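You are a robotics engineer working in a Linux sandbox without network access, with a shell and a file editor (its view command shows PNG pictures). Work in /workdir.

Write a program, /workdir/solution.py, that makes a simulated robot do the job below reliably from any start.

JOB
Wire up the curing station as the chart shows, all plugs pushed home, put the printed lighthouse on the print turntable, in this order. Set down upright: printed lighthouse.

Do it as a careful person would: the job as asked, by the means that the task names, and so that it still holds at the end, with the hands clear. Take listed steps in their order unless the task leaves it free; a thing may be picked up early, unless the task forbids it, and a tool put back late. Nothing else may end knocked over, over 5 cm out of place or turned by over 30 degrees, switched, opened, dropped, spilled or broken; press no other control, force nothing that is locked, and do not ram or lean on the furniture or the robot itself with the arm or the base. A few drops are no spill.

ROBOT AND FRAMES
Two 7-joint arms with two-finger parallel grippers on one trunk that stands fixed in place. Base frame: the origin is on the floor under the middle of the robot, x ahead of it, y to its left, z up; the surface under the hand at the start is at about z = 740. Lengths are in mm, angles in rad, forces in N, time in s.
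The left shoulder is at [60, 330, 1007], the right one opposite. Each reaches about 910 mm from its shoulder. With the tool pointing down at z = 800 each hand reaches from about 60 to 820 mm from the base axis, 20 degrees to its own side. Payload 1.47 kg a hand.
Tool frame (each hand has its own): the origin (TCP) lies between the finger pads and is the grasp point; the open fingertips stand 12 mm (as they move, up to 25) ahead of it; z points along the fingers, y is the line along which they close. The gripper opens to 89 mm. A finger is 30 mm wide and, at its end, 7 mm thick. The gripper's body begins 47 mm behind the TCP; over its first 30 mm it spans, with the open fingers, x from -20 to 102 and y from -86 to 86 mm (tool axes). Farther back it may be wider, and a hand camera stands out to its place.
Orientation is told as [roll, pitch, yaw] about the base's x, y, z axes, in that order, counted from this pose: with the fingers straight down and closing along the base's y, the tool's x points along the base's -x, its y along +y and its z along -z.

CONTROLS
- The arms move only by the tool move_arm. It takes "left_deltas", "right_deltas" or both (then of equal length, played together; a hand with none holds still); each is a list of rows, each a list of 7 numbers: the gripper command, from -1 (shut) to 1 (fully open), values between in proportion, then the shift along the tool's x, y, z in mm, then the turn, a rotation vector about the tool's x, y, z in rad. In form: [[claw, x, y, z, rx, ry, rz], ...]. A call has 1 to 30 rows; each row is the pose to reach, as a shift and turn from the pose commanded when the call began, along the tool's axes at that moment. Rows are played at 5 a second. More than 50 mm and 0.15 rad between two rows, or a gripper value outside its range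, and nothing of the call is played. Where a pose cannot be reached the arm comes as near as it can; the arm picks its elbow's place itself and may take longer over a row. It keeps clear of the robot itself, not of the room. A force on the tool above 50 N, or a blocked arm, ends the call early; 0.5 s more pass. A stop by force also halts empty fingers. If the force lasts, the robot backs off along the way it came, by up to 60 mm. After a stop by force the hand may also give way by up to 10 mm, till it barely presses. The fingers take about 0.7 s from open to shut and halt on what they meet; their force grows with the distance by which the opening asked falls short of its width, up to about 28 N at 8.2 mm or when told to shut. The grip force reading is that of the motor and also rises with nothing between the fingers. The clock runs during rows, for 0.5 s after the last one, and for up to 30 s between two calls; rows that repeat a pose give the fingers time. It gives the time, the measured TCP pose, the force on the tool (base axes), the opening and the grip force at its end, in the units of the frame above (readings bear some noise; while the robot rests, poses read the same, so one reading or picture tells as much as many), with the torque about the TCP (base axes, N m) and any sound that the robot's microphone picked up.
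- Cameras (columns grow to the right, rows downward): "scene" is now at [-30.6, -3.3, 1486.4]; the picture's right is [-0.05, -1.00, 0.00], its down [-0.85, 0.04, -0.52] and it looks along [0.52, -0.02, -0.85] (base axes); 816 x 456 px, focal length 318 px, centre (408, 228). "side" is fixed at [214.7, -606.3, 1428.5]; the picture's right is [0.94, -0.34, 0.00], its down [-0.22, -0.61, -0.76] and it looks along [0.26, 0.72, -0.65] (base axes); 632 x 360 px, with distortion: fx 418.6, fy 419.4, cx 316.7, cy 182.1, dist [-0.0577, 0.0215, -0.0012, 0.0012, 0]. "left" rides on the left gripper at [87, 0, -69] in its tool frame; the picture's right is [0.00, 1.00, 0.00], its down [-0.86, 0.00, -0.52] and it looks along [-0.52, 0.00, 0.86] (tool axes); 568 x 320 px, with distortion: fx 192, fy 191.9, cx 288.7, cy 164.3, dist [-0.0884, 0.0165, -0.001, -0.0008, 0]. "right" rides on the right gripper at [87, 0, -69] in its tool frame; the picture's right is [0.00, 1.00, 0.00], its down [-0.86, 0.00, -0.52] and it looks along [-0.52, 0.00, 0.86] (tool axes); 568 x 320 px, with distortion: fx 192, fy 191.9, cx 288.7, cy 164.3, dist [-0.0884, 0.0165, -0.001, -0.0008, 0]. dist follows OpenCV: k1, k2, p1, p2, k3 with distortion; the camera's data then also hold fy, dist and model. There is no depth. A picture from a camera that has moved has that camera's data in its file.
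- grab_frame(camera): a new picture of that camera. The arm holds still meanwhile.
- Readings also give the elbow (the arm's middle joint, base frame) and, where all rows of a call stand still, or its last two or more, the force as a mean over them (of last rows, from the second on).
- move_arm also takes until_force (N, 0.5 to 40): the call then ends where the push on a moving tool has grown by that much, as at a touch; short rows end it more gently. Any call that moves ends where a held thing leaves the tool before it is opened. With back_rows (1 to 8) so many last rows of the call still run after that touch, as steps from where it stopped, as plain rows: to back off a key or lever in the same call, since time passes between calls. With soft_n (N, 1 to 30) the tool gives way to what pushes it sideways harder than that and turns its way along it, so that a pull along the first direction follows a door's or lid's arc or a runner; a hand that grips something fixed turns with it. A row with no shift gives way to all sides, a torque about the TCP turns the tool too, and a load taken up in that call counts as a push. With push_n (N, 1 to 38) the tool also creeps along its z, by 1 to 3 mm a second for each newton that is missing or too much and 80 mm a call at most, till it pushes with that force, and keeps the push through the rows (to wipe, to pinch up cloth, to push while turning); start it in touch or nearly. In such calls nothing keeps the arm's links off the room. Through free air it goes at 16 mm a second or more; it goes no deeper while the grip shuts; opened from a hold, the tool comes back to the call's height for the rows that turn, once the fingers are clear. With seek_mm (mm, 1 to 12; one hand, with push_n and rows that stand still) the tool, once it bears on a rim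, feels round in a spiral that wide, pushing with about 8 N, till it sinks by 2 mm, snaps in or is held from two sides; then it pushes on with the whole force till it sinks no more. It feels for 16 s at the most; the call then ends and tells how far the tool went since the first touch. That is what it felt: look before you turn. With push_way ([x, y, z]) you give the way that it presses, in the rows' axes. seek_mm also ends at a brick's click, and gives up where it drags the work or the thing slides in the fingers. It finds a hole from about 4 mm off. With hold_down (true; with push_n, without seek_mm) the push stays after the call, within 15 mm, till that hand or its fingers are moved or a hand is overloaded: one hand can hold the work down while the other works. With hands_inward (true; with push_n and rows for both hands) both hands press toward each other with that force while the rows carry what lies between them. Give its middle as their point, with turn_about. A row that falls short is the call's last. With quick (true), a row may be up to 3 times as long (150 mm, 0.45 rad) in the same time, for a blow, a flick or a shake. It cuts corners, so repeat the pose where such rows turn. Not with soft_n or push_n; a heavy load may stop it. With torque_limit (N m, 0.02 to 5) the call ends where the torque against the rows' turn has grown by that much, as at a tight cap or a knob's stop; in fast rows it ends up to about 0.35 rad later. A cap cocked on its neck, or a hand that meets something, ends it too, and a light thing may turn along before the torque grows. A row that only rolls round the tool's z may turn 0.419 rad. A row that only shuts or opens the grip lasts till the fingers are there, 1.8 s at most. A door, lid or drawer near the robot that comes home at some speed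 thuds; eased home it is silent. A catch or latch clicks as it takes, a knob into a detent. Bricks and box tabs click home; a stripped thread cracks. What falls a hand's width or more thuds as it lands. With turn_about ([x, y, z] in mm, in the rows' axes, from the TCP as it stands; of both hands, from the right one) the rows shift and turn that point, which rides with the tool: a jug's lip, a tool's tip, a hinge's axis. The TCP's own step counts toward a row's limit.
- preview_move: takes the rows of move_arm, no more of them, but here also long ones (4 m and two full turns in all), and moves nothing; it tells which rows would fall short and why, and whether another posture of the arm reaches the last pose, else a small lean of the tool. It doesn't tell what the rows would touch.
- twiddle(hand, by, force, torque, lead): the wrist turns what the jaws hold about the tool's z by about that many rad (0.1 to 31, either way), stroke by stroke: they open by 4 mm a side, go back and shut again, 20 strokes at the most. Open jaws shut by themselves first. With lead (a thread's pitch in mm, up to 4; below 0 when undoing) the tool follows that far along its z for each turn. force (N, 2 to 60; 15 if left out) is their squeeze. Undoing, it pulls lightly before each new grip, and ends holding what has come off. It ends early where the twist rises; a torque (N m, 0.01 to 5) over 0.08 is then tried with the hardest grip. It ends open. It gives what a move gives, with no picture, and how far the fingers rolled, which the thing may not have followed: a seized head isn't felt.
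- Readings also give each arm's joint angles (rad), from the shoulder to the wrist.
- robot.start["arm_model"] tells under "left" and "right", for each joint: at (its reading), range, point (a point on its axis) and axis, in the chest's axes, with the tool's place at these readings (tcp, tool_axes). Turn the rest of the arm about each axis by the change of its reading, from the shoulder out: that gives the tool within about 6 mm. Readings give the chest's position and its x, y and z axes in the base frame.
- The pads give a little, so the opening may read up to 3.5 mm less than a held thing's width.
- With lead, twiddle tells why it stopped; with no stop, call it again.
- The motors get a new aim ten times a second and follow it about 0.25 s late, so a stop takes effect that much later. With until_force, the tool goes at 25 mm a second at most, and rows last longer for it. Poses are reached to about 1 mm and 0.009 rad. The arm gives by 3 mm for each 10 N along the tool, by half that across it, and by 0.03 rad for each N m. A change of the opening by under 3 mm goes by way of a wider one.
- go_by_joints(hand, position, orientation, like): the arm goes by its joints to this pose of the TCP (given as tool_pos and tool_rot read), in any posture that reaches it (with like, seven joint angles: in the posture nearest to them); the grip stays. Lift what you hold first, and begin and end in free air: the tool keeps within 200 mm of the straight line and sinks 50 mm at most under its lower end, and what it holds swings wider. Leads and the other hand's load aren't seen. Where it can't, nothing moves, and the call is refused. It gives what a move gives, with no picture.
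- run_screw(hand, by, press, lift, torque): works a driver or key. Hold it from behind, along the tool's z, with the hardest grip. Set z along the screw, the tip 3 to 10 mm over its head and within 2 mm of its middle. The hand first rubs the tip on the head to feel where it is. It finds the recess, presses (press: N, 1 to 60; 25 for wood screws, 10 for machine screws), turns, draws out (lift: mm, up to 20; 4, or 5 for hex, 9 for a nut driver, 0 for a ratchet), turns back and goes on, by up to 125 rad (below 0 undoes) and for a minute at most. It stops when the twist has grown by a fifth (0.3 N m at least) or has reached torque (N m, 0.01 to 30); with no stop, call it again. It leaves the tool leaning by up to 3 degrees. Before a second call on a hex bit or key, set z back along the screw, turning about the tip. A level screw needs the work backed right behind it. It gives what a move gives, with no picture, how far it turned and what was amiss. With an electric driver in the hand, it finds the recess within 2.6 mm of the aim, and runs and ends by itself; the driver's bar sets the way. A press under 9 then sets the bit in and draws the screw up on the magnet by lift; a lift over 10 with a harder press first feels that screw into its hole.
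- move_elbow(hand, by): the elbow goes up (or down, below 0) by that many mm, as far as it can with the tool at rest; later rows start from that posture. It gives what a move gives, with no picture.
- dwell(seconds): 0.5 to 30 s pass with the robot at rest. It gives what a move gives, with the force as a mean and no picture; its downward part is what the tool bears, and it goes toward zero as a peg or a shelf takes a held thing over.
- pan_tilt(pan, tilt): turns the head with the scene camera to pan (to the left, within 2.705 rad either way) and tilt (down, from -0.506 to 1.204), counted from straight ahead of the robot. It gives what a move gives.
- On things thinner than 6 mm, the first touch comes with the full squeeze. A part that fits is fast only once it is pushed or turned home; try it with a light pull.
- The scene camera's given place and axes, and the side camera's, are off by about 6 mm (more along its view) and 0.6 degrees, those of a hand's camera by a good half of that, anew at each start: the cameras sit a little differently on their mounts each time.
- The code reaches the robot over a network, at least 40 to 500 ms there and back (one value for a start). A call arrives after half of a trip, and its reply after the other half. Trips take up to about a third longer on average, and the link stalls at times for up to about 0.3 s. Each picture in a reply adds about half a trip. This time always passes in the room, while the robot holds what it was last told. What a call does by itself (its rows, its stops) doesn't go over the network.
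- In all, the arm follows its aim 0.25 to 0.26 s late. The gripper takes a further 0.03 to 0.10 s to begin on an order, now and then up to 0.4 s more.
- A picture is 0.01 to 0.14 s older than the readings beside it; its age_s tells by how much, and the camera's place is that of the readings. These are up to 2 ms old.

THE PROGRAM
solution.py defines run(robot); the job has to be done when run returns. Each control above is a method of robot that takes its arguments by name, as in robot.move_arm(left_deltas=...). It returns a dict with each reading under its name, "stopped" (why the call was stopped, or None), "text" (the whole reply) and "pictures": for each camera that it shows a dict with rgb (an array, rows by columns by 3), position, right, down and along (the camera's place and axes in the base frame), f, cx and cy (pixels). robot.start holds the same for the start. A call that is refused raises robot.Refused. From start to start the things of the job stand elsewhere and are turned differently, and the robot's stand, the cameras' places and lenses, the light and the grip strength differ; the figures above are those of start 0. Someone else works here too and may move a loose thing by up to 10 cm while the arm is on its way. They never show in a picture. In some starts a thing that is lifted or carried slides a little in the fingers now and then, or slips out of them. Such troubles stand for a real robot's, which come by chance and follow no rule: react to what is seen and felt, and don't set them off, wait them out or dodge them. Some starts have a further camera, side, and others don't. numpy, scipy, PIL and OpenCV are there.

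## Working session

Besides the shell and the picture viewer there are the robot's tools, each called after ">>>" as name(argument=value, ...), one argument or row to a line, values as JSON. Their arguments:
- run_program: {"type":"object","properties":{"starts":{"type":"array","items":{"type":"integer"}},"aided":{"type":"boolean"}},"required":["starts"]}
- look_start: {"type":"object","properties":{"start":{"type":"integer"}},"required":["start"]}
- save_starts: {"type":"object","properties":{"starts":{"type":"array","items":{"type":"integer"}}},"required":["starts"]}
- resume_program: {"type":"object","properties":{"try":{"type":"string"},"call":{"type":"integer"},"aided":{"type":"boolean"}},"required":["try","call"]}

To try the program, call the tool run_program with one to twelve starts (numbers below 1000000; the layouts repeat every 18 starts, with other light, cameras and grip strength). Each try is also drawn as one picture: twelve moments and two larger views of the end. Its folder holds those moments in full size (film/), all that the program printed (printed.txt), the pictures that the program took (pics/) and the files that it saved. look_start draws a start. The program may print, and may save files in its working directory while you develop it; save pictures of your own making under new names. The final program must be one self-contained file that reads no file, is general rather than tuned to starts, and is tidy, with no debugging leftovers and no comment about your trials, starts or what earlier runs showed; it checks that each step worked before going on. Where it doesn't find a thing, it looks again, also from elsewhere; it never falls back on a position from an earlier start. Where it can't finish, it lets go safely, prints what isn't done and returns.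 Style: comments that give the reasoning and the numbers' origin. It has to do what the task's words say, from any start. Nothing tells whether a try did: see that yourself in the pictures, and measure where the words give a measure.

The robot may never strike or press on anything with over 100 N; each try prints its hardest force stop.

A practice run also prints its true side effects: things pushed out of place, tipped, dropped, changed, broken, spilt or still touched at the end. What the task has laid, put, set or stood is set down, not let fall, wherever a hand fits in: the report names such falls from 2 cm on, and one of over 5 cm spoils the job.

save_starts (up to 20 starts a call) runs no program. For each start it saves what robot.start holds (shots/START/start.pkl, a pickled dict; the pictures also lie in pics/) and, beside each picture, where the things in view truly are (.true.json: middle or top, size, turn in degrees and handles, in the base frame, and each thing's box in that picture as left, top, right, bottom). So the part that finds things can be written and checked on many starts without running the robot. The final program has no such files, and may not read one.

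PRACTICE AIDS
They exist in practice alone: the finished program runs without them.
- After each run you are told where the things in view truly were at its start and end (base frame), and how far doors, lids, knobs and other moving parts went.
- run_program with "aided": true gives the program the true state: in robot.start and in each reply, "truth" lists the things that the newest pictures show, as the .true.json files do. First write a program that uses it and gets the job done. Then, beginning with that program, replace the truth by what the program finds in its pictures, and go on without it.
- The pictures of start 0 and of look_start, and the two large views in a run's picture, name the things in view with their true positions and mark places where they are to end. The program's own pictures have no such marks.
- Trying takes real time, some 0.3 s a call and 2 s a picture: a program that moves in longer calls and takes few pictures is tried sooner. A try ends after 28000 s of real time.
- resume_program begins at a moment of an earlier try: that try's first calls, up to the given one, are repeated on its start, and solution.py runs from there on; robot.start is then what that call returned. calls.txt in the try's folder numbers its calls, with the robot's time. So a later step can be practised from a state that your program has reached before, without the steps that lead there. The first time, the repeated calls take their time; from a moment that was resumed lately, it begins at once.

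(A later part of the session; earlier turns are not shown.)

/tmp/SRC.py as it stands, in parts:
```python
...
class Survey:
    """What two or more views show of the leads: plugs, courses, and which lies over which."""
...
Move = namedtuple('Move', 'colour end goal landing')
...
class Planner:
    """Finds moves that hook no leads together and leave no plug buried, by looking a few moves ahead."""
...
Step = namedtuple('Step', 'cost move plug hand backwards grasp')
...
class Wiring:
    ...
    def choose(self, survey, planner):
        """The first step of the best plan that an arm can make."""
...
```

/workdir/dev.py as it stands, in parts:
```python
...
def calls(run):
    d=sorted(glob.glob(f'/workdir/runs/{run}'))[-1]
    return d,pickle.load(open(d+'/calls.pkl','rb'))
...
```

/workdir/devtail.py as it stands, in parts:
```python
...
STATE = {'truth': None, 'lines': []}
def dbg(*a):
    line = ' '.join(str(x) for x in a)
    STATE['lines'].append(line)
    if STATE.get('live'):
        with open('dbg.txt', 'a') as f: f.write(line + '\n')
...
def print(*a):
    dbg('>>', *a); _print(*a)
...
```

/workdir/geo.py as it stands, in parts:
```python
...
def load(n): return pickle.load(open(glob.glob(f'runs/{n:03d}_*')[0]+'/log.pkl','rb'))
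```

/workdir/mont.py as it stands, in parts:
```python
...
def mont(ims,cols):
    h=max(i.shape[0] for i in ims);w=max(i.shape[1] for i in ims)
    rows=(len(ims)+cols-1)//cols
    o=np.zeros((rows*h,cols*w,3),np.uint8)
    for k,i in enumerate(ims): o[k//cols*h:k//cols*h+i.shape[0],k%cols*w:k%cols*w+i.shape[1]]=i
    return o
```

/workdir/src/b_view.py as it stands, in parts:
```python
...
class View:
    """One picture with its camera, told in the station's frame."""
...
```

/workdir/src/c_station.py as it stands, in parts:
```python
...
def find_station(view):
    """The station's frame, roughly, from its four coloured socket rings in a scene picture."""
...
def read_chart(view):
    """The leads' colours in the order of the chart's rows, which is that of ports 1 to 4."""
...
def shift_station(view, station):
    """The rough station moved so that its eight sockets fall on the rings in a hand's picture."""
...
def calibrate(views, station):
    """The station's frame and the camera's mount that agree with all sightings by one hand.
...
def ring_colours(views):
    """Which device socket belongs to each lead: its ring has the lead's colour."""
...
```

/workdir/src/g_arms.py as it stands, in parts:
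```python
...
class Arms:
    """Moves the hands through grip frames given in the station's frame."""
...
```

```bash
cd /workdir && cat > off.py <<'E'
"""Rebuild calibration and surveys from the pictures of a run without logs."""
import glob,json,numpy as np,cv2,os,types,sys
src=''.join(open(f).read() for f in sorted(glob.glob('/workdir/src/*.py')))+open('/workdir/devtail.py').read()
S=types.ModuleType('S'); exec(compile(src,'S','exec'),S.__dict__)
def pic(d,n):
    p=json.load(open(f'{d}/pics/{n}.json')); p['rgb']=cv2.imread(f'{d}/pics/{n}.png')[...,::-1].copy(); return p
def names(d): return sorted((os.path.basename(f)[:-4] for f in glob.glob(d+'/pics/*.png')),key=lambda n:int(n.split('_')[0]))
class R:
    start={'left_finger_gap':0,'right_finger_gap':0,'left_tool_pos':[380,100,915],'right_tool_pos':[380,-140,915],'left_tool_rot':[0,0,0],'right_tool_rot':[0,0,0]}
def setup(d):
    ns=[n for n in names(d) if not n.startswith('000')]
    scene=S.View(pic(d,ns[0])); station=S.find_station(scene); rows=S.read_chart(scene)
    arms=S.Arms(R); views={}
    for k,h in enumerate(S.HANDS):
        arms.station[h]=station; views[h]=[]
        for n in ns[1+4*k:5+4*k]:
            views[h].append(S.View(pic(d,n),arms.station[h]))
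            if len(views[h])==1: arms.station[h]=S.shift_station(views[h][0],station)
        station,arms.mount[h]=S.calibrate(views[h],arms.station[h]); arms.station[h]=station
    dev=S.ring_colours(views['left']+views['right'])
    return arms,{c:sorted((p,dev[c]),reverse=True) for c,p in zip(rows,S.PORT_Y)}
def view(arms,d,n):
    h=n.split('_')[1]; return S.View(pic(d,n),arms.station[h],arms.mount[h])
E
cat > t4.py <<'E'
from off import *
d='runs/032_start365'; arms,sock=setup(d)
print(arms.station)
S.STATE['lines'].clear()
sv=S.Survey([view(arms,d,'1065_left'),view(arms,d,'1066_right')],sock)
w=S.Wiring(arms,sock)
pl=S.Planner(sv,arms.shoulders,w.shifts)
def reaches(ways):
    h=max(ways,key=lambda h:len(ways[h])); S.dbg('PREVIEW',h,ways[h]); return False if len(ways[h])>4 else True
arms.reaches=reaches
mv=S.Move('blue',0,None,None)
w.tries=[S.Step(0,mv,sv.plugs['blue'][0],'left',False,None)]*20
try: w.choose(sv,pl)
except S.Trouble as t: print(t)
print('\n'.join(l[:330] for l in S.STATE['lines']))
E
python3 t4.py
```

```text
{'left': (582.6 -34.8 740.7 y0 r0), 'right': (583.2 -34.8 741.1 y-0 r-0)}
no plug can be taken as things are seen from here
   red (-65.4 245.7 7.3 y-69 r2) 0.92
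   blue (-118.1 101.3 8.9 y101 r1) 0.87
      cross yellow green [-141. -122.   12.] 4.2 1.06
      cross green blue [-185.  -76.    2.] -4.5 -1.06
   option red 1 0.12 grasp 0.8 tries []
   option blue 0 0.12 grasp 0.7 tries [('left', False), ('left', False), ('left', False), ('left', False), ('left', False), ('left', False), ('left', False), ('left', False), ('left', False), ('left', False), ('left', False), ('left', False), ('left', False), ('left', False), ('left', False), ('left', False), ('left', False), ('
   plan 7.9 rR(-75,210) bL rR
PREVIEW right [(-68.6 253.9 140.0 y-69 r9), (-64.3 242.7 31.6 y-69 r9), (-68.6 253.9 31.6 y-69 r9), (-138.1 253.0 224.7 y-69 r7), (-150.6 215.5 224.7 y-44 r7), (-80.6 215.5 53.7 y-44 r7), (-80.6 215.5 31.7 y-44 r7)]
PREVIEW right [(-68.6 253.9 140.0 y-69 r9), (-64.3 242.7 31.6 y-69 r9), (-68.6 253.9 31.6 y-69 r9)]
   plan 9.9 rR(-75,210) bL rR
PREVIEW left [(-68.6 253.9 140.0 y-69 r9), (-64.3 242.7 31.6 y-69 r9), (-68.6 253.9 31.6 y-69 r9), (-138.1 253.0 224.7 y-69 r7), (-150.6 215.5 224.7 y-44 r7), (-80.6 215.5 53.7 y-44 r7), (-80.6 215.5 31.7 y-44 r7)]
PREVIEW left [(-68.6 253.9 140.0 y-69 r9), (-64.3 242.7 31.6 y-69 r9), (-68.6 253.9 31.6 y-69 r9)]
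   plan 15.1 rR bL
PREVIEW right [(-68.6 253.9 140.0 y-69 r9), (-64.3 242.7 31.6 y-69 r9), (-68.6 253.9 31.6 y-69 r9), (-138.1 253.0 224.7 y-69 r7), (-149.8 69.1 139.4 y0 r7), (-79.8 69.1 80.5 y0 r7), (-59.8 69.1 60.5 y0 r7), (-18.8 69.1 60.5 y0 r7)]
PREVIEW right [(-68.6 253.9 140.0 y-69 r9), (-64.3 242.7 31.6 y-69 r9), (-68.6 253.9 31.6 y-69 r9)]
   plan 16.6 rR bL
PREVIEW left [(-68.6 253.9 140.0 y-69 r9), (-64.3 242.7 31.6 y-69 r9), (-68.6 253.9 31.6 y-69 r9), (-138.1 253.0 224.7 y-69 r7), (-149.8 69.1 139.4 y0 r7), (-79.8 69.1 80.5 y0 r7), (-59.8 69.1 60.5 y0 r7), (-18.8 69.1 60.5 y0 r7)]
PREVIEW left [(-68.6 253.9 140.0 y-69 r9), (-64.3 242.7 31.6 y-69 r9), (-68.6 253.9 31.6 y-69 r9)]
   plan 28.5 bL rR
PREVIEW right [(-116.5 93.1 140.0 y101 r8), (-117.6 99.0 31.4 y101 r8), (-116.5 93.1 31.4 y101 r8), (-186.6 93.6 203.3 y101 r7), (-149.9 170.0 180.0 y-0 r7), (-79.9 170.0 78.4 y-0 r7), (-59.9 170.0 58.4 y-0 r7), (-18.9 170.0 58.4 y-0 r7)]
PREVIEW right [(-116.5 93.1 140.0 y101 r8), (-117.6 99.0 31.4 y101 r8), (-116.5 93.1 31.4 y101 r8)]
   plan 30.1 bL(-75,120) bL rR
PREVIEW right [(-116.5 93.1 140.0 y101 r8), (-117.6 99.0 31.4 y101 r8), (-116.5 93.1 31.4 y101 r8), (-186.6 93.6 203.3 y101 r7), (-151.1 114.9 222.6 y40 r7), (-81.1 114.9 51.6 y40 r7), (-81.1 114.9 29.6 y40 r7)]
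PREVIEW right [(-116.5 93.1 140.0 y101 r8), (-117.6 99.0 31.4 y101 r8), (-116.5 93.1 31.4 y101 r8)]
   plan 30.1 bL(-75,90) bL rR
PREVIEW right [(-119.5 108.7 140.0 y-79 r6), (-119.5 108.7 29.8 y-79 r6), (-119.5 108.7 29.8 y-79 r6)]
   plan 30.6 bL(-120,60) bL rR
PREVIEW right [(-119.5 108.7 140.0 y-79 r6), (-119.5 108.7 29.8 y-79 r6), (-119.5 108.7 29.8 y-79 r6), (-189.6 109.2 201.4 y-79 r7), (-186.6 67.2 220.7 y-115 r7), (-116.6 67.2 49.7 y-115 r7), (-116.6 67.2 27.7 y-115 r7)]
PREVIEW right [(-119.5 108.7 140.0 y-79 r6), (-119.5 108.7 29.8 y-79 r6), (-119.5 108.7 29.8 y-79 r6)]
   plan 30.9 bL(-75,60) bL rR
PREVIEW right [(-116.5 93.1 140.0 y101 r8), (-117.6 99.0 31.4 y101 r8), (-116.5 93.1 31.4 y101 r8), (-186.6 93.6 203.3 y101 r7), (-150.8 54.6 222.6 y43 r7), (-80.8 54.6 51.6 y43 r7), (-80.8 54.6 29.6 y43 r7)]
PREVIEW right [(-116.5 93.1 140.0 y101 r8), (-117.6 99.0 31.4 y101 r8), (-116.5 93.1 31.4 y101 r8)]
   plan 35.5 bL(-75,150) bL rR
PREVIEW left [(-119.5 108.7 140.0 y-79 r6), (-119.5 108.7 29.8 y-79 r6), (-119.5 108.7 29.8 y-79 r6)]
   plan 65.5 bL rR
PREVIEW left [(-116.5 93.1 140.0 y101 r8), (-117.6 99.0 31.4 y101 r8), (-116.5 93.1 31.4 y101 r8), (-186.6 93.6 203.3 y101 r7), (-149.9 170.0 180.0 y-0 r7), (-79.9 170.0 78.4 y-0 r7), (-59.9 170.0 58.4 y-0 r7), (-18.9 170.0 58.4 y-0 r7)]
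PREVIEW left [(-116.5 93.1 140.0 y101 r8), (-117.6 99.0 31.4 y101 r8), (-116.5 93.1 31.4 y101 r8)]
   plan 66.8 bL(-75,150) bL rR
PREVIEW left [(-116.5 93.1 140.0 y101 r8), (-117.6 99.0 31.4 y101 r8), (-116.5 93.1 31.4 y101 r8), (-186.6 93.6 203.3 y101 r7), (-150.9 144.8 199.6 y41 r7), (-80.9 144.8 51.6 y41 r7), (-80.9 144.8 29.6 y41 r7)]
PREVIEW left [(-116.5 93.1 140.0 y101 r8), (-117.6 99.0 31.4 y101 r8), (-116.5 93.1 31.4 y101 r8)]
```

```bash
cd /workdir && cat > t5.py <<'E'
import pickle,glob,numpy as np,re,sys
np.set_printoptions(precision=2,suppress=True,linewidth=200)
n=0
for d in sorted(sum((glob.glob(f'runs/{r}_*') for r in sys.argv[1:]),[])):
    log=pickle.load(open(d+'/calls.pkl','rb'))
    txt=open(d+'/dbg.txt').read().split('\nSTEP ')[1:]
    for t in txt:
        t=t.split('\nSURVEY')[0]; h=t.split()[0]; n+=1
        ks=[int(x) for x in re.findall(r'#(\d+) t',t)][:-2]
        J=np.array([log[k][2][h+'_joint angles'] for k in ks if k<len(log)])
        P=np.array([log[k][2][h+'_tool_pos'] for k in ks if k<len(log)])
        st=np.hypot(P[:,0]-60,P[:,1]-(330 if h=='left' else -330))
        if np.abs(J[:,[0,2,4]]).max()>2.3:
            print(d[-3:],t.split('\n')[0][:52].ljust(52),'hover',J[0,:3],'max j1 %.2f j3 %.2f j5 %.2f'%tuple(np.abs(J[:,[0,2,4]]).max(0)),'st %d..%d'%(st[0],st[-1]))
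print(n)
E
python3 t5.py 025 029 031; grep -h "preview {" runs/0{25,29,31}*/dbg.txt | sed -E 's/.*(left|right) hand.*\(row [0-9]+: ([^;]*);.*/\1 \2/' | sort | uniq -c
```

```text
324 left bR (-111.7 81.8 6.6 y-29 r1) cost 1.0+0.1 cover hover [ 2.29 -0.8  -1.72] max j1 2.97 j3 2.14 j5 1.23 st 464..605
324 left rR^(-120,210) (-190.5 -53.3 7.1 y1 r1) cost 1.8 hover [ 2.94 -0.55 -2.  ] max j1 2.97 j3 2.05 j5 1.27 st 492..561
324 right gL^(-205,-90) (-92.8 -161.9 7.3 y16 r1) cost 3 hover [ 2.38 -0.33 -1.99] max j1 2.58 j3 2.22 j5 0.84 st 460..276
325 left bL (-240.2 197.0 6.1 y25 r0) cost 1.0+0.1 cover hover [ 1.49 -0.41 -0.96] max j1 2.66 j3 2.20 j5 0.86 st 324..535
325 right gL (-83.6 -144.8 7.4 y-14 r2) cost 1.0+0.1 cov hover [ 2.12 -0.89 -1.65] max j1 2.84 j3 1.98 j5 1.33 st 457..593
325 right yL^(-120,-300) (-236.1 -217.0 6.0 y23 r-0) cos hover [ 1.4  -1.19 -1.28] max j1 2.71 j3 2.18 j5 1.51 st 288..551
325 right bR (-205.0 82.6 7.7 y-68 r-1) cost 1.0+1.0 cov hover [ 1.84  0.56 -1.  ] max j1 2.85 j3 2.21 j5 0.89 st 498..571
326 right yR(-235,-130)^(-235,-30) (-52.7 -119.4 6.6 y24 hover [ 2.57 -0.77 -2.14] max j1 2.66 j3 2.27 j5 0.92 st 587..415
326 left bR^(-235,90) (-206.2 178.7 6.9 y-30 r-1) cost 2 hover [-0.92  0.49  1.33] max j1 2.45 j3 2.61 j5 0.95 st 449..280
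326 right gL (-113.2 -167.7 6.0 y17 r0) cost 1.2+0.1 cov hover [ 2.27 -0.7  -1.94] max j1 3.06 j3 2.20 j5 1.05 st 517..680
326 right gR (-102.6 -217.4 6.0 y-52 r2) cost 1.0+0.1 co hover [ 2.36 -0.65 -2.04] max j1 2.54 j3 2.15 j5 1.07 st 523..617
326 right yL^(-120,-300) (-223.8 -22.9 6.9 y14 r1) cost  hover [ 2.45 -0.66 -1.76] max j1 2.75 j3 2.02 j5 1.13 st 468..639
327 right yL^(-120,-300) (-74.1 -19.8 7.8 y4 r1) cost 2. hover [ 1.44  0.27 -0.8 ] max j1 2.73 j3 2.22 j5 0.78 st 480..508
327 right rR (-62.7 66.3 8.0 y-53 r-3) cost 1.0+0.1 cove hover [ 3.   -0.79 -2.05] max j1 3.00 j3 2.10 j5 1.16 st 548..579
328 left bL (-242.3 89.5 7.0 y85 r3) cost 1.0+0.1 covere hover [ 1.28 -0.14 -0.43] max j1 2.46 j3 2.15 j5 0.75 st 328..473
330 right yR(-235,-130)^(-235,-30) (-115.3 -76.5 7.5 y-1 hover [ 2.31 -0.62 -1.87] max j1 2.43 j3 2.03 j5 1.36 st 481..351
330 right bR (-153.6 94.5 7.3 y-3 r1) cost 1.0+0.2 cover hover [ 2.81 -0.76 -1.95] max j1 2.90 j3 2.07 j5 1.13 st 532..595
330 right yL (-235.7 -43.3 7.7 y23 r1) cost 1.0+0.1 cove hover [ 1.97 -0.67 -1.47] max j1 2.58 j3 2.07 j5 1.21 st 384..579
331 left rL^(-120,90) (-40.4 127.6 6.1 y-41 r-3) cost 2. hover [ 2.35 -1.12 -1.63] max j1 2.36 j3 1.75 j5 1.46 st 487..456
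331 right rR (-136.2 89.8 6.5 y-53 r1) cost 1.0+0.8 cove hover [ 3.06 -0.75 -1.96] max j1 3.06 j3 2.00 j5 1.25 st 515..578
331 left bL (-209.8 89.6 8.6 y68 r-6) cost 1.0+0.1 cover hover [ 2.36 -0.71 -1.53] max j1 2.75 j3 1.84 j5 1.39 st 385..490
331 right gL (-141.1 -163.3 5.6 y13 r0) cost 1.3+0.1 cov hover [ 1.77 -1.19 -1.38] max j1 2.77 j3 1.94 j5 1.53 st 349..552
331 right yL^(-120,-300) (-238.7 -30.7 6.7 y14 r0) cost  hover [ 2.13 -0.65 -1.31] max j1 2.42 j3 1.76 j5 1.33 st 343..505
332 right yL(-235,-20)^(-235,-120) (-103.5 -34.2 7.0 y-1 hover [ 2.23 -0.24 -1.7 ] max j1 2.61 j3 2.12 j5 0.88 st 420..320
332 right bR^(-235,30) (-141.3 180.9 7.5 y3 r1) cost 1.9 hover [ 1.78  0.54 -0.88] max j1 2.41 j3 1.60 j5 1.51 st 534..504
332 right rR (-130.3 54.6 6.7 y-61 r1) cost 1.0+0.8 cove hover [ 2.65 -0.94 -1.66] max j1 2.71 j3 1.81 j5 1.39 st 455..551
332 right gL (-119.2 -169.0 6.9 y26 r-0) cost 1.0+0.1 co hover [ 1.66 -1.47 -1.39] max j1 2.55 j3 1.77 j5 1.62 st 354..527
333 left bR (-108.5 157.6 7.3 y-21 r1) cost 1.0+0.1 cove hover [ 1.66 -0.87 -1.43] max j1 2.84 j3 2.17 j5 1.34 st 371..536
333 left rR^(-120,210) (-234.3 33.1 7.7 y-5 r2) cost 2.6 hover [ 1.63 -0.4  -0.89] max j1 2.56 j3 2.11 j5 0.87 st 325..492
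334 right gR(-235,-220)^(-235,-120) (-79.9 -292.9 6.3 y1 hover [-0.33  0.27  0.53] max j1 2.15 j3 2.51 j5 0.64 st 495..279
334 left rR^(-120,180) (-130.7 28.6 6.7 y-35 r1) cost 1. hover [ 2.35 -0.9  -1.74] max j1 2.60 j3 2.02 j5 1.26 st 493..586
334 left bL (-227.2 68.1 7.1 y86 r4) cost 1.0+0.2 covere hover [ 1.81  0.23 -1.2 ] max j1 2.32 j3 1.94 j5 1.14 st 403..558
334 right yR (-69.5 -149.9 6.4 y-10 r2) cost 1.0+0.1 cov hover [ 1.39  0.48 -0.87] max j1 2.64 j3 2.46 j5 1.00 st 547..559
334 right gR (-232.9 -222.8 5.9 y-3 r-3) cost 1.6+0.1 co hover [ 2.45  0.23 -1.92] max j1 2.45 j3 1.92 j5 0.39 st 375..596
334 left gL (-226.2 -101.1 8.1 y82 r-1) cost 1.0+1.2 cov hover [ 3.01 -0.72 -2.  ] max j1 3.06 j3 2.00 j5 1.54 st 508..598
335 right gR (-161.3 -51.9 10.6 y-9 r-12) cost 1.5+0.1 c hover [ 2.28 -0.73 -1.59] max j1 2.42 j3 1.81 j5 1.34 st 394..467
335 right yL (-138.1 -212.6 7.2 y16 r-0) cost 1.0+0.1 co hover [ 1.58 -1.2  -1.39] max j1 2.50 j3 1.91 j5 1.52 st 337..505
336 left rR(-120,200)^(-120,300) (-96.3 17.0 7.2 y10 r2) hover [ 2.64 -0.46 -2.18] max j1 2.74 j3 2.31 j5 1.29 st 507..446
336 left yL (-102.0 -123.7 6.6 y46 r0) cost 1.0+0.1 cove hover [ 3.   -0.87 -2.07] max j1 3.03 j3 2.13 j5 1.16 st 581..620
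336 left bR (-219.4 80.7 7.4 y-9 r1) cost 1.0+0.2 covere hover [ 1.78 -0.88 -1.43] max j1 2.72 j3 2.06 j5 1.36 st 368..602
336 left rR (-119.0 199.2 7.6 y-1 r-2) cost 1.0+0.1 cove hover [ 1.77 -0.76 -1.69] max j1 2.53 j3 2.12 j5 1.22 st 446..569
336 left gL (-212.7 -84.7 7.8 y69 r-1) cost 1.0+1.0 cove hover [ 1.67  0.39 -0.96] max j1 2.78 j3 2.32 j5 0.80 st 470..585
337 right yR^(-120,-90) (-18.7 -126.5 7.2 y15 r2) cost 1 hover [ 2.29 -0.11 -2.13] max j1 2.58 j3 2.47 j5 1.58 st 450..449
337 right rR (-62.6 73.0 7.9 y25 r2) cost 1.0+0.1 covere hover [ 2.75 -0.58 -2.02] max j1 2.90 j3 2.16 j5 0.99 st 510..548
337 right bR (-212.9 97.0 8.1 y-71 r0) cost 1.0+1.0 cove hover [ 1.69  0.21 -0.71] max j1 2.71 j3 2.22 j5 0.77 st 436..501
338 right yR (-117.0 -158.2 6.4 y-36 r2) cost 1.0+0.1 co hover [ 0.75 -0.11 -0.24] max j1 2.17 j3 2.30 j5 0.91 st 377..447
338 right gR (-72.7 -31.2 6.8 y-35 r0) cost 1.0+0.1 cove hover [ 1.31  0.28 -0.68] max j1 2.43 j3 2.17 j5 0.68 st 478..470
339 left bL^(-165,90) (-54.2 248.6 7.0 y-16 r1) cost 1.8 hover [ 1.56 -0.28 -1.59] max j1 2.33 j3 2.14 j5 0.86 st 412..463
340 left bR^(-235,30) (-82.0 177.0 8.3 y24 r1) cost 3.2+ hover [ 2.5  -1.03 -1.81] max j1 2.53 j3 1.90 j5 1.31 st 568..716
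340 right yL (-103.7 -81.4 7.4 y-19 r2) cost 1.0+0.1 cov hover [ 2.72 -0.64 -2.18] max j1 2.86 j3 2.27 j5 0.94 st 554..644
340 right gL^(-235,-120) (-55.8 -240.6 7.5 y-9 r1) cost  hover [ 2.35 -0.7  -2.12] max j1 2.43 j3 2.23 j5 0.95 st 562..682
340 right yR (-113.2 -158.4 7.5 y-34 r3) cost 1.0+0.1 co hover [ 1.12  0.36 -0.77] max j1 2.37 j3 2.35 j5 1.02 st 518..596
341 right yL^(-120,-300) (-58.9 -23.1 7.2 y-13 r2) cost  hover [ 1.48  0.33 -0.86] max j1 2.51 j3 1.93 j5 1.10 st 488..507
341 right bR (-220.2 68.6 8.6 y-106 r0) cost 1.0+0.9 cov hover [ 1.91  0.39 -0.96] max j1 2.80 j3 2.15 j5 0.88 st 452..529
342 right yR^(-120,-90) (-52.1 -110.3 7.1 y3 r3) cost 1. hover [ 2.71 -0.37 -2.23] max j1 2.73 j3 2.25 j5 1.61 st 513..498
342 left bR (-111.9 80.6 6.4 y-29 r1) cost 1.0+0.1 cover hover [ 2.3  -0.7  -1.75] max j1 3.00 j3 2.15 j5 1.16 st 462..606
342 left rR^(-120,210) (-190.1 -53.2 6.3 y1 r1) cost 1.8 hover [ 2.92 -0.53 -1.98] max j1 2.97 j3 2.05 j5 1.27 st 488..556
342 left yL (-137.3 -93.6 6.9 y56 r1) cost 1.0+0.8 cover hover [ 3.06 -1.13 -1.76] max j1 3.06 j3 1.80 j5 1.44 st 562..629
343 right yR(-235,-310)^(-235,-210) (-127.6 -44.9 6.9 y- hover [ 2.68 -0.37 -2.03] max j1 2.77 j3 2.16 j5 1.68 st 464..280
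343 left rL (-119.6 182.8 6.7 y48 r1) cost 1.0+0.1 cover hover [ 1.3   0.18 -0.81] max j1 2.31 j3 2.13 j5 0.85 st 441..507
343 left bL (-239.0 198.8 5.8 y25 r-0) cost 1.0+0.1 cove hover [ 1.47 -0.38 -0.93] max j1 2.66 j3 2.21 j5 0.83 st 324..535
343 right gL (-82.9 -144.7 6.8 y-14 r2) cost 1.0+0.1 cov hover [ 2.13 -1.19 -1.54] max j1 2.78 j3 1.79 j5 1.51 st 460..597
343 right bR (-205.7 82.2 7.0 y-70 r1) cost 1.0+1.1 cove hover [ 3.06 -0.74 -1.96] max j1 3.06 j3 1.96 j5 1.66 st 499..567
344 right yR(-235,-130)^(-235,-30) (-53.2 -118.8 7.5 y20 hover [ 2.65 -0.75 -2.19] max j1 2.65 j3 2.28 j5 0.95 st 589..415
344 right gL (-113.5 -167.6 6.6 y17 r0) cost 1.2+0.2 cov hover [ 2.28 -0.7  -1.95] max j1 3.05 j3 2.19 j5 1.06 st 518..680
344 right gR (-100.8 -217.8 6.0 y-52 r2) cost 1.0+0.1 co hover [ 2.36 -0.67 -2.03] max j1 2.53 j3 2.15 j5 1.08 st 525..615
344 right yL^(-120,-300) (-237.7 -42.1 6.6 y17 r0) cost  hover [ 2.35 -0.69 -1.71] max j1 2.77 j3 2.04 j5 1.19 st 455..643
345 right yL^(-120,-300) (-74.0 -20.1 7.6 y5 r2) cost 2. hover [ 1.44  0.25 -0.79] max j1 2.68 j3 2.18 j5 0.82 st 476..506
346 right gR^(-120,-90) (-66.7 -220.6 6.3 y14 r1) cost 1 hover [ 1.9  -0.22 -1.64] max j1 2.32 j3 2.12 j5 0.80 st 414..483
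346 left bL (-243.5 90.5 6.1 y86 r5) cost 1.0+0.1 covere hover [ 1.38 -0.12 -0.52] max j1 2.40 j3 2.09 j5 0.81 st 327..473
347 right yR(-235,-130)^(-235,-30) (-138.8 -97.2 6.7 y-1 hover [ 2.37 -0.21 -1.87] max j1 2.64 j3 2.18 j5 1.07 st 427..326
347 right bR^(-235,30) (-60.3 60.8 6.7 y-14 r2) cost 3.6 hover [ 2.98 -0.8  -2.08] max j1 3.06 j3 2.13 j5 1.78 st 575..528
347 right bR^(-235,30) (-220.1 147.9 6.8 y7 r1) cost 3.5 hover [ 3.   -1.26 -1.58] max j1 3.02 j3 1.72 j5 1.51 st 530..574
347 right gL (-156.8 -159.0 6.4 y16 r1) cost 1.3+0.1 cov hover [ 1.87 -1.3  -1.43] max j1 2.79 j3 1.85 j5 1.57 st 381..594
347 right yL (-213.9 -42.9 6.6 y5 r1) cost 1.0+0.1 cover hover [ 2.24 -0.87 -1.49] max j1 2.52 j3 1.84 j5 1.36 st 389..550
347 right yR (-207.5 -153.0 6.4 y-69 r2) cost 1.0+0.1 co hover [ 2.03 -0.31 -1.37] max j1 2.48 j3 1.90 j5 1.68 st 346..495
348 right bR (-154.0 94.1 7.4 y-3 r1) cost 1.0+0.2 cover hover [ 2.74 -0.97 -1.78] max j1 2.79 j3 1.89 j5 1.32 st 532..593
348 right yL (-239.2 -42.1 7.4 y23 r1) cost 1.0+0.1 cove hover [ 2.02 -1.   -1.46] max j1 2.48 j3 1.88 j5 1.43 st 380..578
348 right yR (-213.0 -155.2 7.0 y-72 r1) cost 1.0+0.1 co hover [ 1.96 -0.29 -1.49] max j1 2.35 j3 1.94 j5 1.58 st 370..548
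349 left rL^(-120,90) (-41.3 122.9 6.2 y-41 r-3) cost 2. hover [ 2.39 -0.99 -1.7 ] max j1 2.39 j3 1.82 j5 1.40 st 488..460
349 right rR (-134.8 91.7 7.0 y-50 r1) cost 1.0+0.8 cove hover [ 3.06 -0.73 -1.98] max j1 3.06 j3 2.00 j5 1.24 st 515..583
349 left bL (-208.7 89.9 7.2 y68 r-1) cost 1.0+0.1 cover hover [ 2.42 -0.46 -1.57] max j1 2.76 j3 1.93 j5 1.31 st 384..491
349 right gL (-141.4 -162.9 6.5 y13 r0) cost 1.3+0.1 cov hover [ 1.77 -1.14 -1.4 ] max j1 2.79 j3 1.96 j5 1.51 st 350..552
349 right yL (-243.3 -36.2 7.0 y17 r2) cost 1.0+0.1 cove hover [ 2.05 -0.63 -1.25] max j1 2.52 j3 1.94 j5 1.13 st 338..504
350 right yL(-235,-20)^(-235,-120) (-104.4 -34.1 7.9 y-1 hover [ 2.2  -0.4  -1.64] max j1 2.51 j3 2.01 j5 1.03 st 421..322
350 right bR^(-235,30) (-141.5 180.8 7.6 y3 r1) cost 1.9 hover [ 3.06 -0.81 -1.93] max j1 3.06 j3 1.95 j5 1.53 st 539..241
350 right gL (-119.7 -168.8 6.9 y26 r-1) cost 1.0+0.1 co hover [ 1.66 -1.52 -1.4 ] max j1 2.55 j3 1.75 j5 1.63 st 353..526
350 right bR^(-235,60) (-187.2 -90.4 7.4 y8 r1) cost 2.6 hover [ 1.8  -1.3  -1.31] max j1 2.40 j3 1.75 j5 1.57 st 310..498
350 right rR (-133.9 91.1 7.7 y-55 r1) cost 1.0+1.8 cove hover [ 2.91 -0.6  -1.96] max j1 2.97 j3 2.06 j5 1.18 st 479..551
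352 right gR(-235,-220)^(-235,-120) (-80.4 -291.7 7.8 y1 hover [-0.19  0.25  0.4 ] max j1 2.15 j3 2.49 j5 0.66 st 497..278
352 left rR^(-120,180) (-131.0 28.3 7.2 y-36 r2) cost 1. hover [ 2.33 -0.92 -1.73] max j1 2.60 j3 2.02 j5 1.27 st 492..583
352 left bL (-227.3 67.3 7.6 y86 r3) cost 1.0+0.2 covere hover [ 1.84  0.24 -1.23] max j1 2.69 j3 1.97 j5 1.14 st 402..560
352 right yR (-69.3 -151.0 6.9 y-10 r2) cost 1.0+0.1 cov hover [ 1.41  0.49 -0.89] max j1 2.63 j3 2.47 j5 1.00 st 547..558
352 right gR (-233.3 -220.7 7.1 y-3 r-3) cost 1.5+0.1 co hover [ 2.47  0.25 -1.93] max j1 2.82 j3 2.31 j5 0.86 st 375..599
352 left gL (-223.7 -100.2 8.7 y80 r-1) cost 1.0+1.3 cov hover [ 3.02 -0.72 -2.01] max j1 3.06 j3 2.01 j5 1.56 st 508..598
353 right yR(-120,-310)^(-120,-210) (-76.4 -99.9 9.1 y-1 hover [ 2.41 -0.31 -1.94] max j1 2.65 j3 2.21 j5 1.56 st 436..345
353 right gR (-166.8 -44.9 9.8 y-11 r-12) cost 1.1+0.1 c hover [ 2.28 -0.85 -1.56] max j1 2.40 j3 1.76 j5 1.41 st 392..470
353 right yL (-137.1 -216.3 5.3 y13 r0) cost 1.1+0.1 cov hover [ 1.59 -1.29 -1.38] max j1 2.46 j3 1.84 j5 1.56 st 336..506
355 right yR^(-120,-90) (-17.0 -128.1 6.2 y13 r1) cost 1 hover [ 2.28 -0.17 -2.13] max j1 2.57 j3 2.48 j5 1.56 st 457..447
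355 right rR (-63.2 72.6 7.6 y25 r1) cost 1.0+0.1 covere hover [ 2.71 -0.6  -1.99] max j1 2.88 j3 2.16 j5 1.00 st 508..550
355 right bR (-212.4 97.0 7.6 y-72 r-0) cost 1.0+1.1 cov hover [ 1.77  0.21 -0.8 ] max j1 2.66 j3 2.15 j5 0.85 st 431..504
356 left bL^(-235,90) (-101.2 248.5 5.8 y37 r2) cost 1.8 hover [ 1.71 -0.26 -1.38] max j1 2.50 j3 2.05 j5 0.96 st 384..495
356 right gR (-74.3 -31.5 6.6 y-36 r1) cost 1.0+0.1 cove hover [ 1.34  0.27 -0.7 ] max j1 2.39 j3 2.13 j5 0.75 st 472..470
357 left rL(-235,130)^(-235,30) (-54.7 99.5 7.7 y-8 r2)  hover [ 2.12 -0.42 -1.75] max j1 2.38 j3 2.06 j5 1.19 st 441..266
357 left rR (-241.9 43.1 7.5 y-15 r2) cost 1.0+0.1 cover hover [ 1.73 -0.58 -1.05] max j1 2.49 j3 2.03 j5 0.95 st 311..494
358 left bR^(-235,30) (-81.3 177.1 7.6 y23 r1) cost 3.2+ hover [ 2.5  -0.99 -1.84] max j1 2.55 j3 1.93 j5 1.28 st 565..715
358 right yL (-104.1 -81.3 7.3 y-19 r3) cost 1.0+0.1 cov hover [ 2.77 -0.6  -2.25] max j1 2.88 j3 2.31 j5 0.90 st 557..642
358 right gL^(-235,-120) (-56.0 -240.8 6.8 y-9 r1) cost  hover [ 2.38 -0.67 -2.16] max j1 2.45 j3 2.25 j5 0.93 st 562..681
358 right yR (-114.0 -159.1 7.3 y-33 r2) cost 1.0+0.1 co hover [ 1.08  0.34 -0.73] max j1 2.40 j3 2.38 j5 1.00 st 517..595
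359 left bL (-229.6 177.6 6.4 y63 r0) cost 1.0+0.1 cover hover [ 1.33 -0.31 -0.62] max j1 2.64 j3 2.21 j5 0.76 st 309..492
339
      2 left joint 2, 7 at its end (1 is at the shoulder)
     10 left joint 7 at its end (1 is at the shoulder)
      2 left the arm is stretched
     39 right joint 1 at its end (1 is at the shoulder)
     19 right joint 7 at its end (1 is at the shoulder)
     35 right the arm is stretched
     82 right the arm would meet the other arm
```

```bash
cd /workdir && cat > t6.py <<'E'
import pickle,glob,numpy as np,re,sys
np.set_printoptions(precision=2,suppress=True,linewidth=200)
rows=[];steps=[]
for d in sorted(sum((glob.glob(f'runs/{r}_*') for r in sys.argv[1:]),[])):
    log=pickle.load(open(d+'/calls.pkl','rb'))
    txt=open(d+'/dbg.txt').read().split('\nSTEP ')[1:]
    for t in txt:
        t=t.split('\nSURVEY')[0]; h=t.split()[0]; s=1 if h=='left' else -1
        ks=[int(x) for x in re.findall(r'#(\d+) t',t)][:-2]
        J=np.array([log[k][2][h+'_joint angles'] for k in ks if k<len(log)])
        P=np.array([log[k][2][h+'_tool_pos'] for k in ks if k<len(log)])
        st=np.hypot(P[:,0]-60,P[:,1]-330*s); az=np.arctan2(330-s*P[:,1],P[:,0]-60)
        low=P[:,2]<860
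        rows+=list(zip(st[low],az[low],J[low,0],J[low,1],-s*P[low,1])); steps.append(((-s*P[low,1]).max(),np.abs(J[:,0]).max(),'^' in t.split('\n')[0]))
R=np.array(rows)
print('max j1 by stretch (rows) and azimuth (cols)')
azs=np.arange(0.2,1.21,0.1); print('    ',azs)
for a in range(300,720,50):
    print(a,np.array([R[(R[:,0]>=a)&(R[:,0]<a+50)&(R[:,1]>=z)&(R[:,1]<z+.1),2].max(initial=0) for z in azs]))
S=np.array(steps)
for y in range(-120,160,20):
    m=(S[:,0]>=y)&(S[:,0]<y+20); print(y,m.sum(),int(S[m,2].sum()),np.sort(S[m,1])[-8:])
E
python3 t6.py 023 025 029 031
```

```text
max j1 by stretch (rows) and azimuth (cols)
     [0.2 0.3 0.4 0.5 0.6 0.7 0.8 0.9 1.  1.1 1.2]
300 [1.79 1.86 2.48 2.09 2.69 2.26 2.4  2.17 0.   0.   0.  ]
350 [2.35 2.32 2.47 2.21 2.42 2.27 2.76 1.67 0.59 1.61 0.61]
400 [2.35 2.38 2.65 2.61 2.45 0.59 2.75 1.86 1.55 1.14 0.  ]
450 [2.58 2.47 2.75 2.77 2.6  2.97 3.06 1.91 0.   0.   0.  ]
500 [2.62 2.74 2.73 2.84 2.9  3.   3.07 3.06 1.78 0.   0.  ]
550 [2.66 2.83 2.85 2.84 3.03 3.   3.06 1.47 1.19 0.   0.  ]
600 [2.54 2.88 2.81 3.02 2.97 1.33 1.11 1.43 0.   0.   0.  ]
650 [0.   0.   3.06 0.57 0.6  1.27 1.06 0.   0.   0.   0.  ]
700 [0.   0.   0.   0.58 0.   0.   0.   0.   0.   0.   0.  ]
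-120 26 7 [2.51 2.56 2.61 2.71 2.82 2.86 2.86 2.88]
-100 40 16 [2.6  2.6  2.62 2.63 2.64 2.66 2.72 2.73]
-80 26 11 [2.43 2.52 2.52 2.55 2.55 2.75 2.77 2.77]
-60 24 10 [2.02 2.16 2.51 2.68 2.72 2.73 2.76 2.84]
-40 18 7 [1.19 1.22 1.28 1.28 1.38 1.62 2.78 2.89]
-20 45 19 [2.79 2.84 2.88 2.88 2.89 2.9  3.05 3.06]
0 24 5 [2.79 2.83 2.9  2.95 2.97 2.97 3.   3.03]
20 16 8 [1.73 1.76 2.25 2.58 2.71 2.97 2.97 3.  ]
40 26 15 [1.61 1.87 2.45 2.53 2.55 2.62 2.8  2.85]
60 9 1 [0.93 1.06 1.09 1.14 1.58 1.6  3.06 3.06]
80 15 9 [2.41 2.98 3.06 3.06 3.06 3.06 3.06 3.07]
100 4 2 [1.37 1.64 3.02 3.06]
120 6 0 [1.18 1.19 1.23 1.34 1.76 1.78]
140 5 0 [1.12 1.19 1.32 1.43 1.47]
```

```bash
cd /workdir && grep -h -B1 "preview {" runs/0{23,25,29,31}*/dbg.txt | grep -v '^--' | python3 -c "
import sys,re
from collections import Counter
C=Counter();prev=''
for l in sys.stdin:
    if 'preview {' in l:
        m=re.search(r'(left|right) hand.*?\(row \d+: ([^;(]*)',l); C[prev,m.group(1),m.group(2)]+=1; prev='again'
    else: prev=l.split()[0]
for k in sorted(C): print(k,C[k])
"; grep -A1 "   plan" runs/0{25,29,31}*/dbg.txt | grep -B1 "joint 1" | grep -v '^--' | cut -c1-150 | sed 's/runs\/..._start//; s/\/dbg.txt//' | head -40
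```

```text
('POSTURE', 'right', 'the arm is stretched') 2
('POSTURE', 'right', 'the arm would meet the other arm') 5
('again', 'right', 'joint 1 at its end ') 2
('again', 'right', 'joint 7 at its end ') 3
('again', 'right', 'the arm is stretched') 2
('again', 'right', 'the arm would meet the other arm') 11
('haul?', 'left', 'joint 2, 7 at its end ') 2
('haul?', 'left', 'joint 7 at its end ') 10
('haul?', 'right', 'joint 1 at its end ') 34
('haul?', 'right', 'joint 7 at its end ') 19
('haul?', 'right', 'the arm is stretched') 34
('haul?', 'right', 'the arm would meet the other arm') 82
('plan', 'left', 'the arm is stretched') 3
('plan', 'right', 'joint 1 at its end ') 3
('plan', 'right', 'the arm is stretched') 1
326:   plan 9.9 bR^(-235,90) rL bL
326-   preview {'right hand would fall short': 'row 3, 4, 5, 6, 7, 8, 9, 10, 11, 12, 13, 14 (row 3: joint 1 at its end (1 is at 
344:   plan 10.4 bR(-120,-30) rL bR^(-120,180)
344-   preview {'right hand would fall short': 'row 6, 7, 8, 9, 10, 11, 12, 13, 14 (row 6: joint 1 at its end (1 is at the shoul
344:   plan 7.7 bR^(-235,60) bL gL
344-   preview {'right hand would fall short': 'row 8, 9, 10, 11, 12, 13 (row 8: joint 1 at its end (1 is at the shoulder); shor
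```

```bash
cd /workdir && grep -B3 "did not close on the .* plug" runs/0[123]*/dbg.txt | grep -v "^--" | cut -c1-190 | sed 's/runs\///; s/\/dbg.txt//' | tail -30; echo; grep -h ">>" runs/0{20,23,25,29,31}*/dbg.txt | sed -E 's/(red|blue|green|yellow)/X/' | cut -c1-90 | sort | uniq -c | sort -rn
```

```text
013_start11-     #358 PIC right
013_start11-   before closing (-118.6 -46.3 7.0 y32 r0) 0.92 miss (1.8 -6.2 -0.2 y2 r-0)
013_start11-     #359 t737 r to (-130.1 -46.2 28.8 y30 r7) -> (-130.6 -45.1 28.5 y30 r7) F [0.0, 0.7, -0.1] gap 24.5   
013_start11:>> Trying anew: the fingers did not close on the green plug alone.
013_start11-     #435 PIC right
013_start11-   before closing (-90.9 -29.2 10.9 y-25 r-3) 0.89 miss (-1.3 0.7 0.1 y2 r0)
013_start11-     #436 t883 r to (-96.2 -27.5 31.5 y-27 r3) -> (-95.8 -27.6 31.4 y-27 r4) F [0.7, 0.1, 0.1] gap 20.3   
013_start11:>> Trying anew: the fingers did not close on the red plug alone.
031_start350-     #181 PIC right
031_start350-   before closing (-239.2 -86.0 7.0 y-4 r0) 0.8 miss (-1.5 2.9 0.5 y-1 r0)
031_start350-     #182 t507 r to (-251.2 -88.1 29.1 y-3 r20) -> (-251.6 -88.1 29.2 y-3 r20) F [0.4, -0.5, 0.3] gap 15.9   
031_start350:>> Trying anew: the fingers did not close on the yellow plug alone.

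     56 >> Done: all plugs are home, and the lighthouse stands on the turntable.
     33 >> Pushing the X plug home again.
      8 >> Trying anew: an arm fell short of its goal.
      8 >> Looking again: an arm fell short of its goal.
      7 >> Trying anew: the hand met something beside the lighthouse.
      5 >> Trying anew: the lighthouse is no longer where it was.
      4 >> Trying anew: the lighthouse is not in sight.
      3 >> Trying anew: the lighthouse does not stand where it was set down.
      3 >> Trying anew: stopped in row 2 (left hand): the arm was blocked (arm near the other arm)
      2 >> Giving up: the station and its chart could not be made out. Not done: the wiring, the l
      2 >> Giving up: the lighthouse could not be moved. Not done: the lighthouse.
      1 >> While letting go: an arm fell short of its goal.
      1 >> Trying anew: the lighthouse has shifted in the fingers.
      1 >> Trying anew: the lighthouse could not be moved.
      1 >> Trying anew: the fingers did not close on the X plug alone.
      1 >> Trying anew: the X plug gives way before the fingers.
      1 >> Trying anew: stopped in row 8 (left hand): the held thing left the tool; the commanded 
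      1 >> Trying anew: stopped in row 7 (left hand): the force on the tool passed its limit at 50
      1 >> Trying anew: stopped in row 17 (right hand): the held thing left the tool; the commande
      1 >> Trying anew: a lead hangs in the fingers.
      1 >> The X plug has shifted in the fingers.
      1 >> Looking again: the station is not in sight.
```

```bash
cd /workdir && python3 -c "
import cv2,mont
d='runs/032_start365/pics/'
ims=[]
for n in ['085_left','115_left','136_left','157_left','188_left','218_left','252_left','289_left','314_left','350_left','376_left','396_left','420_left','450_left','469_left','491_left']:
    i=cv2.imread(d+n+'.png')[30:260,70:470]; i=cv2.rotate(i,cv2.ROTATE_180); cv2.putText(i,n,(5,215),0,0.5,(0,0,255),1); ims.append(i)
cv2.imwrite('v/m365.png',mont.mont(ims,4))
"
```

```text
(no output)
```

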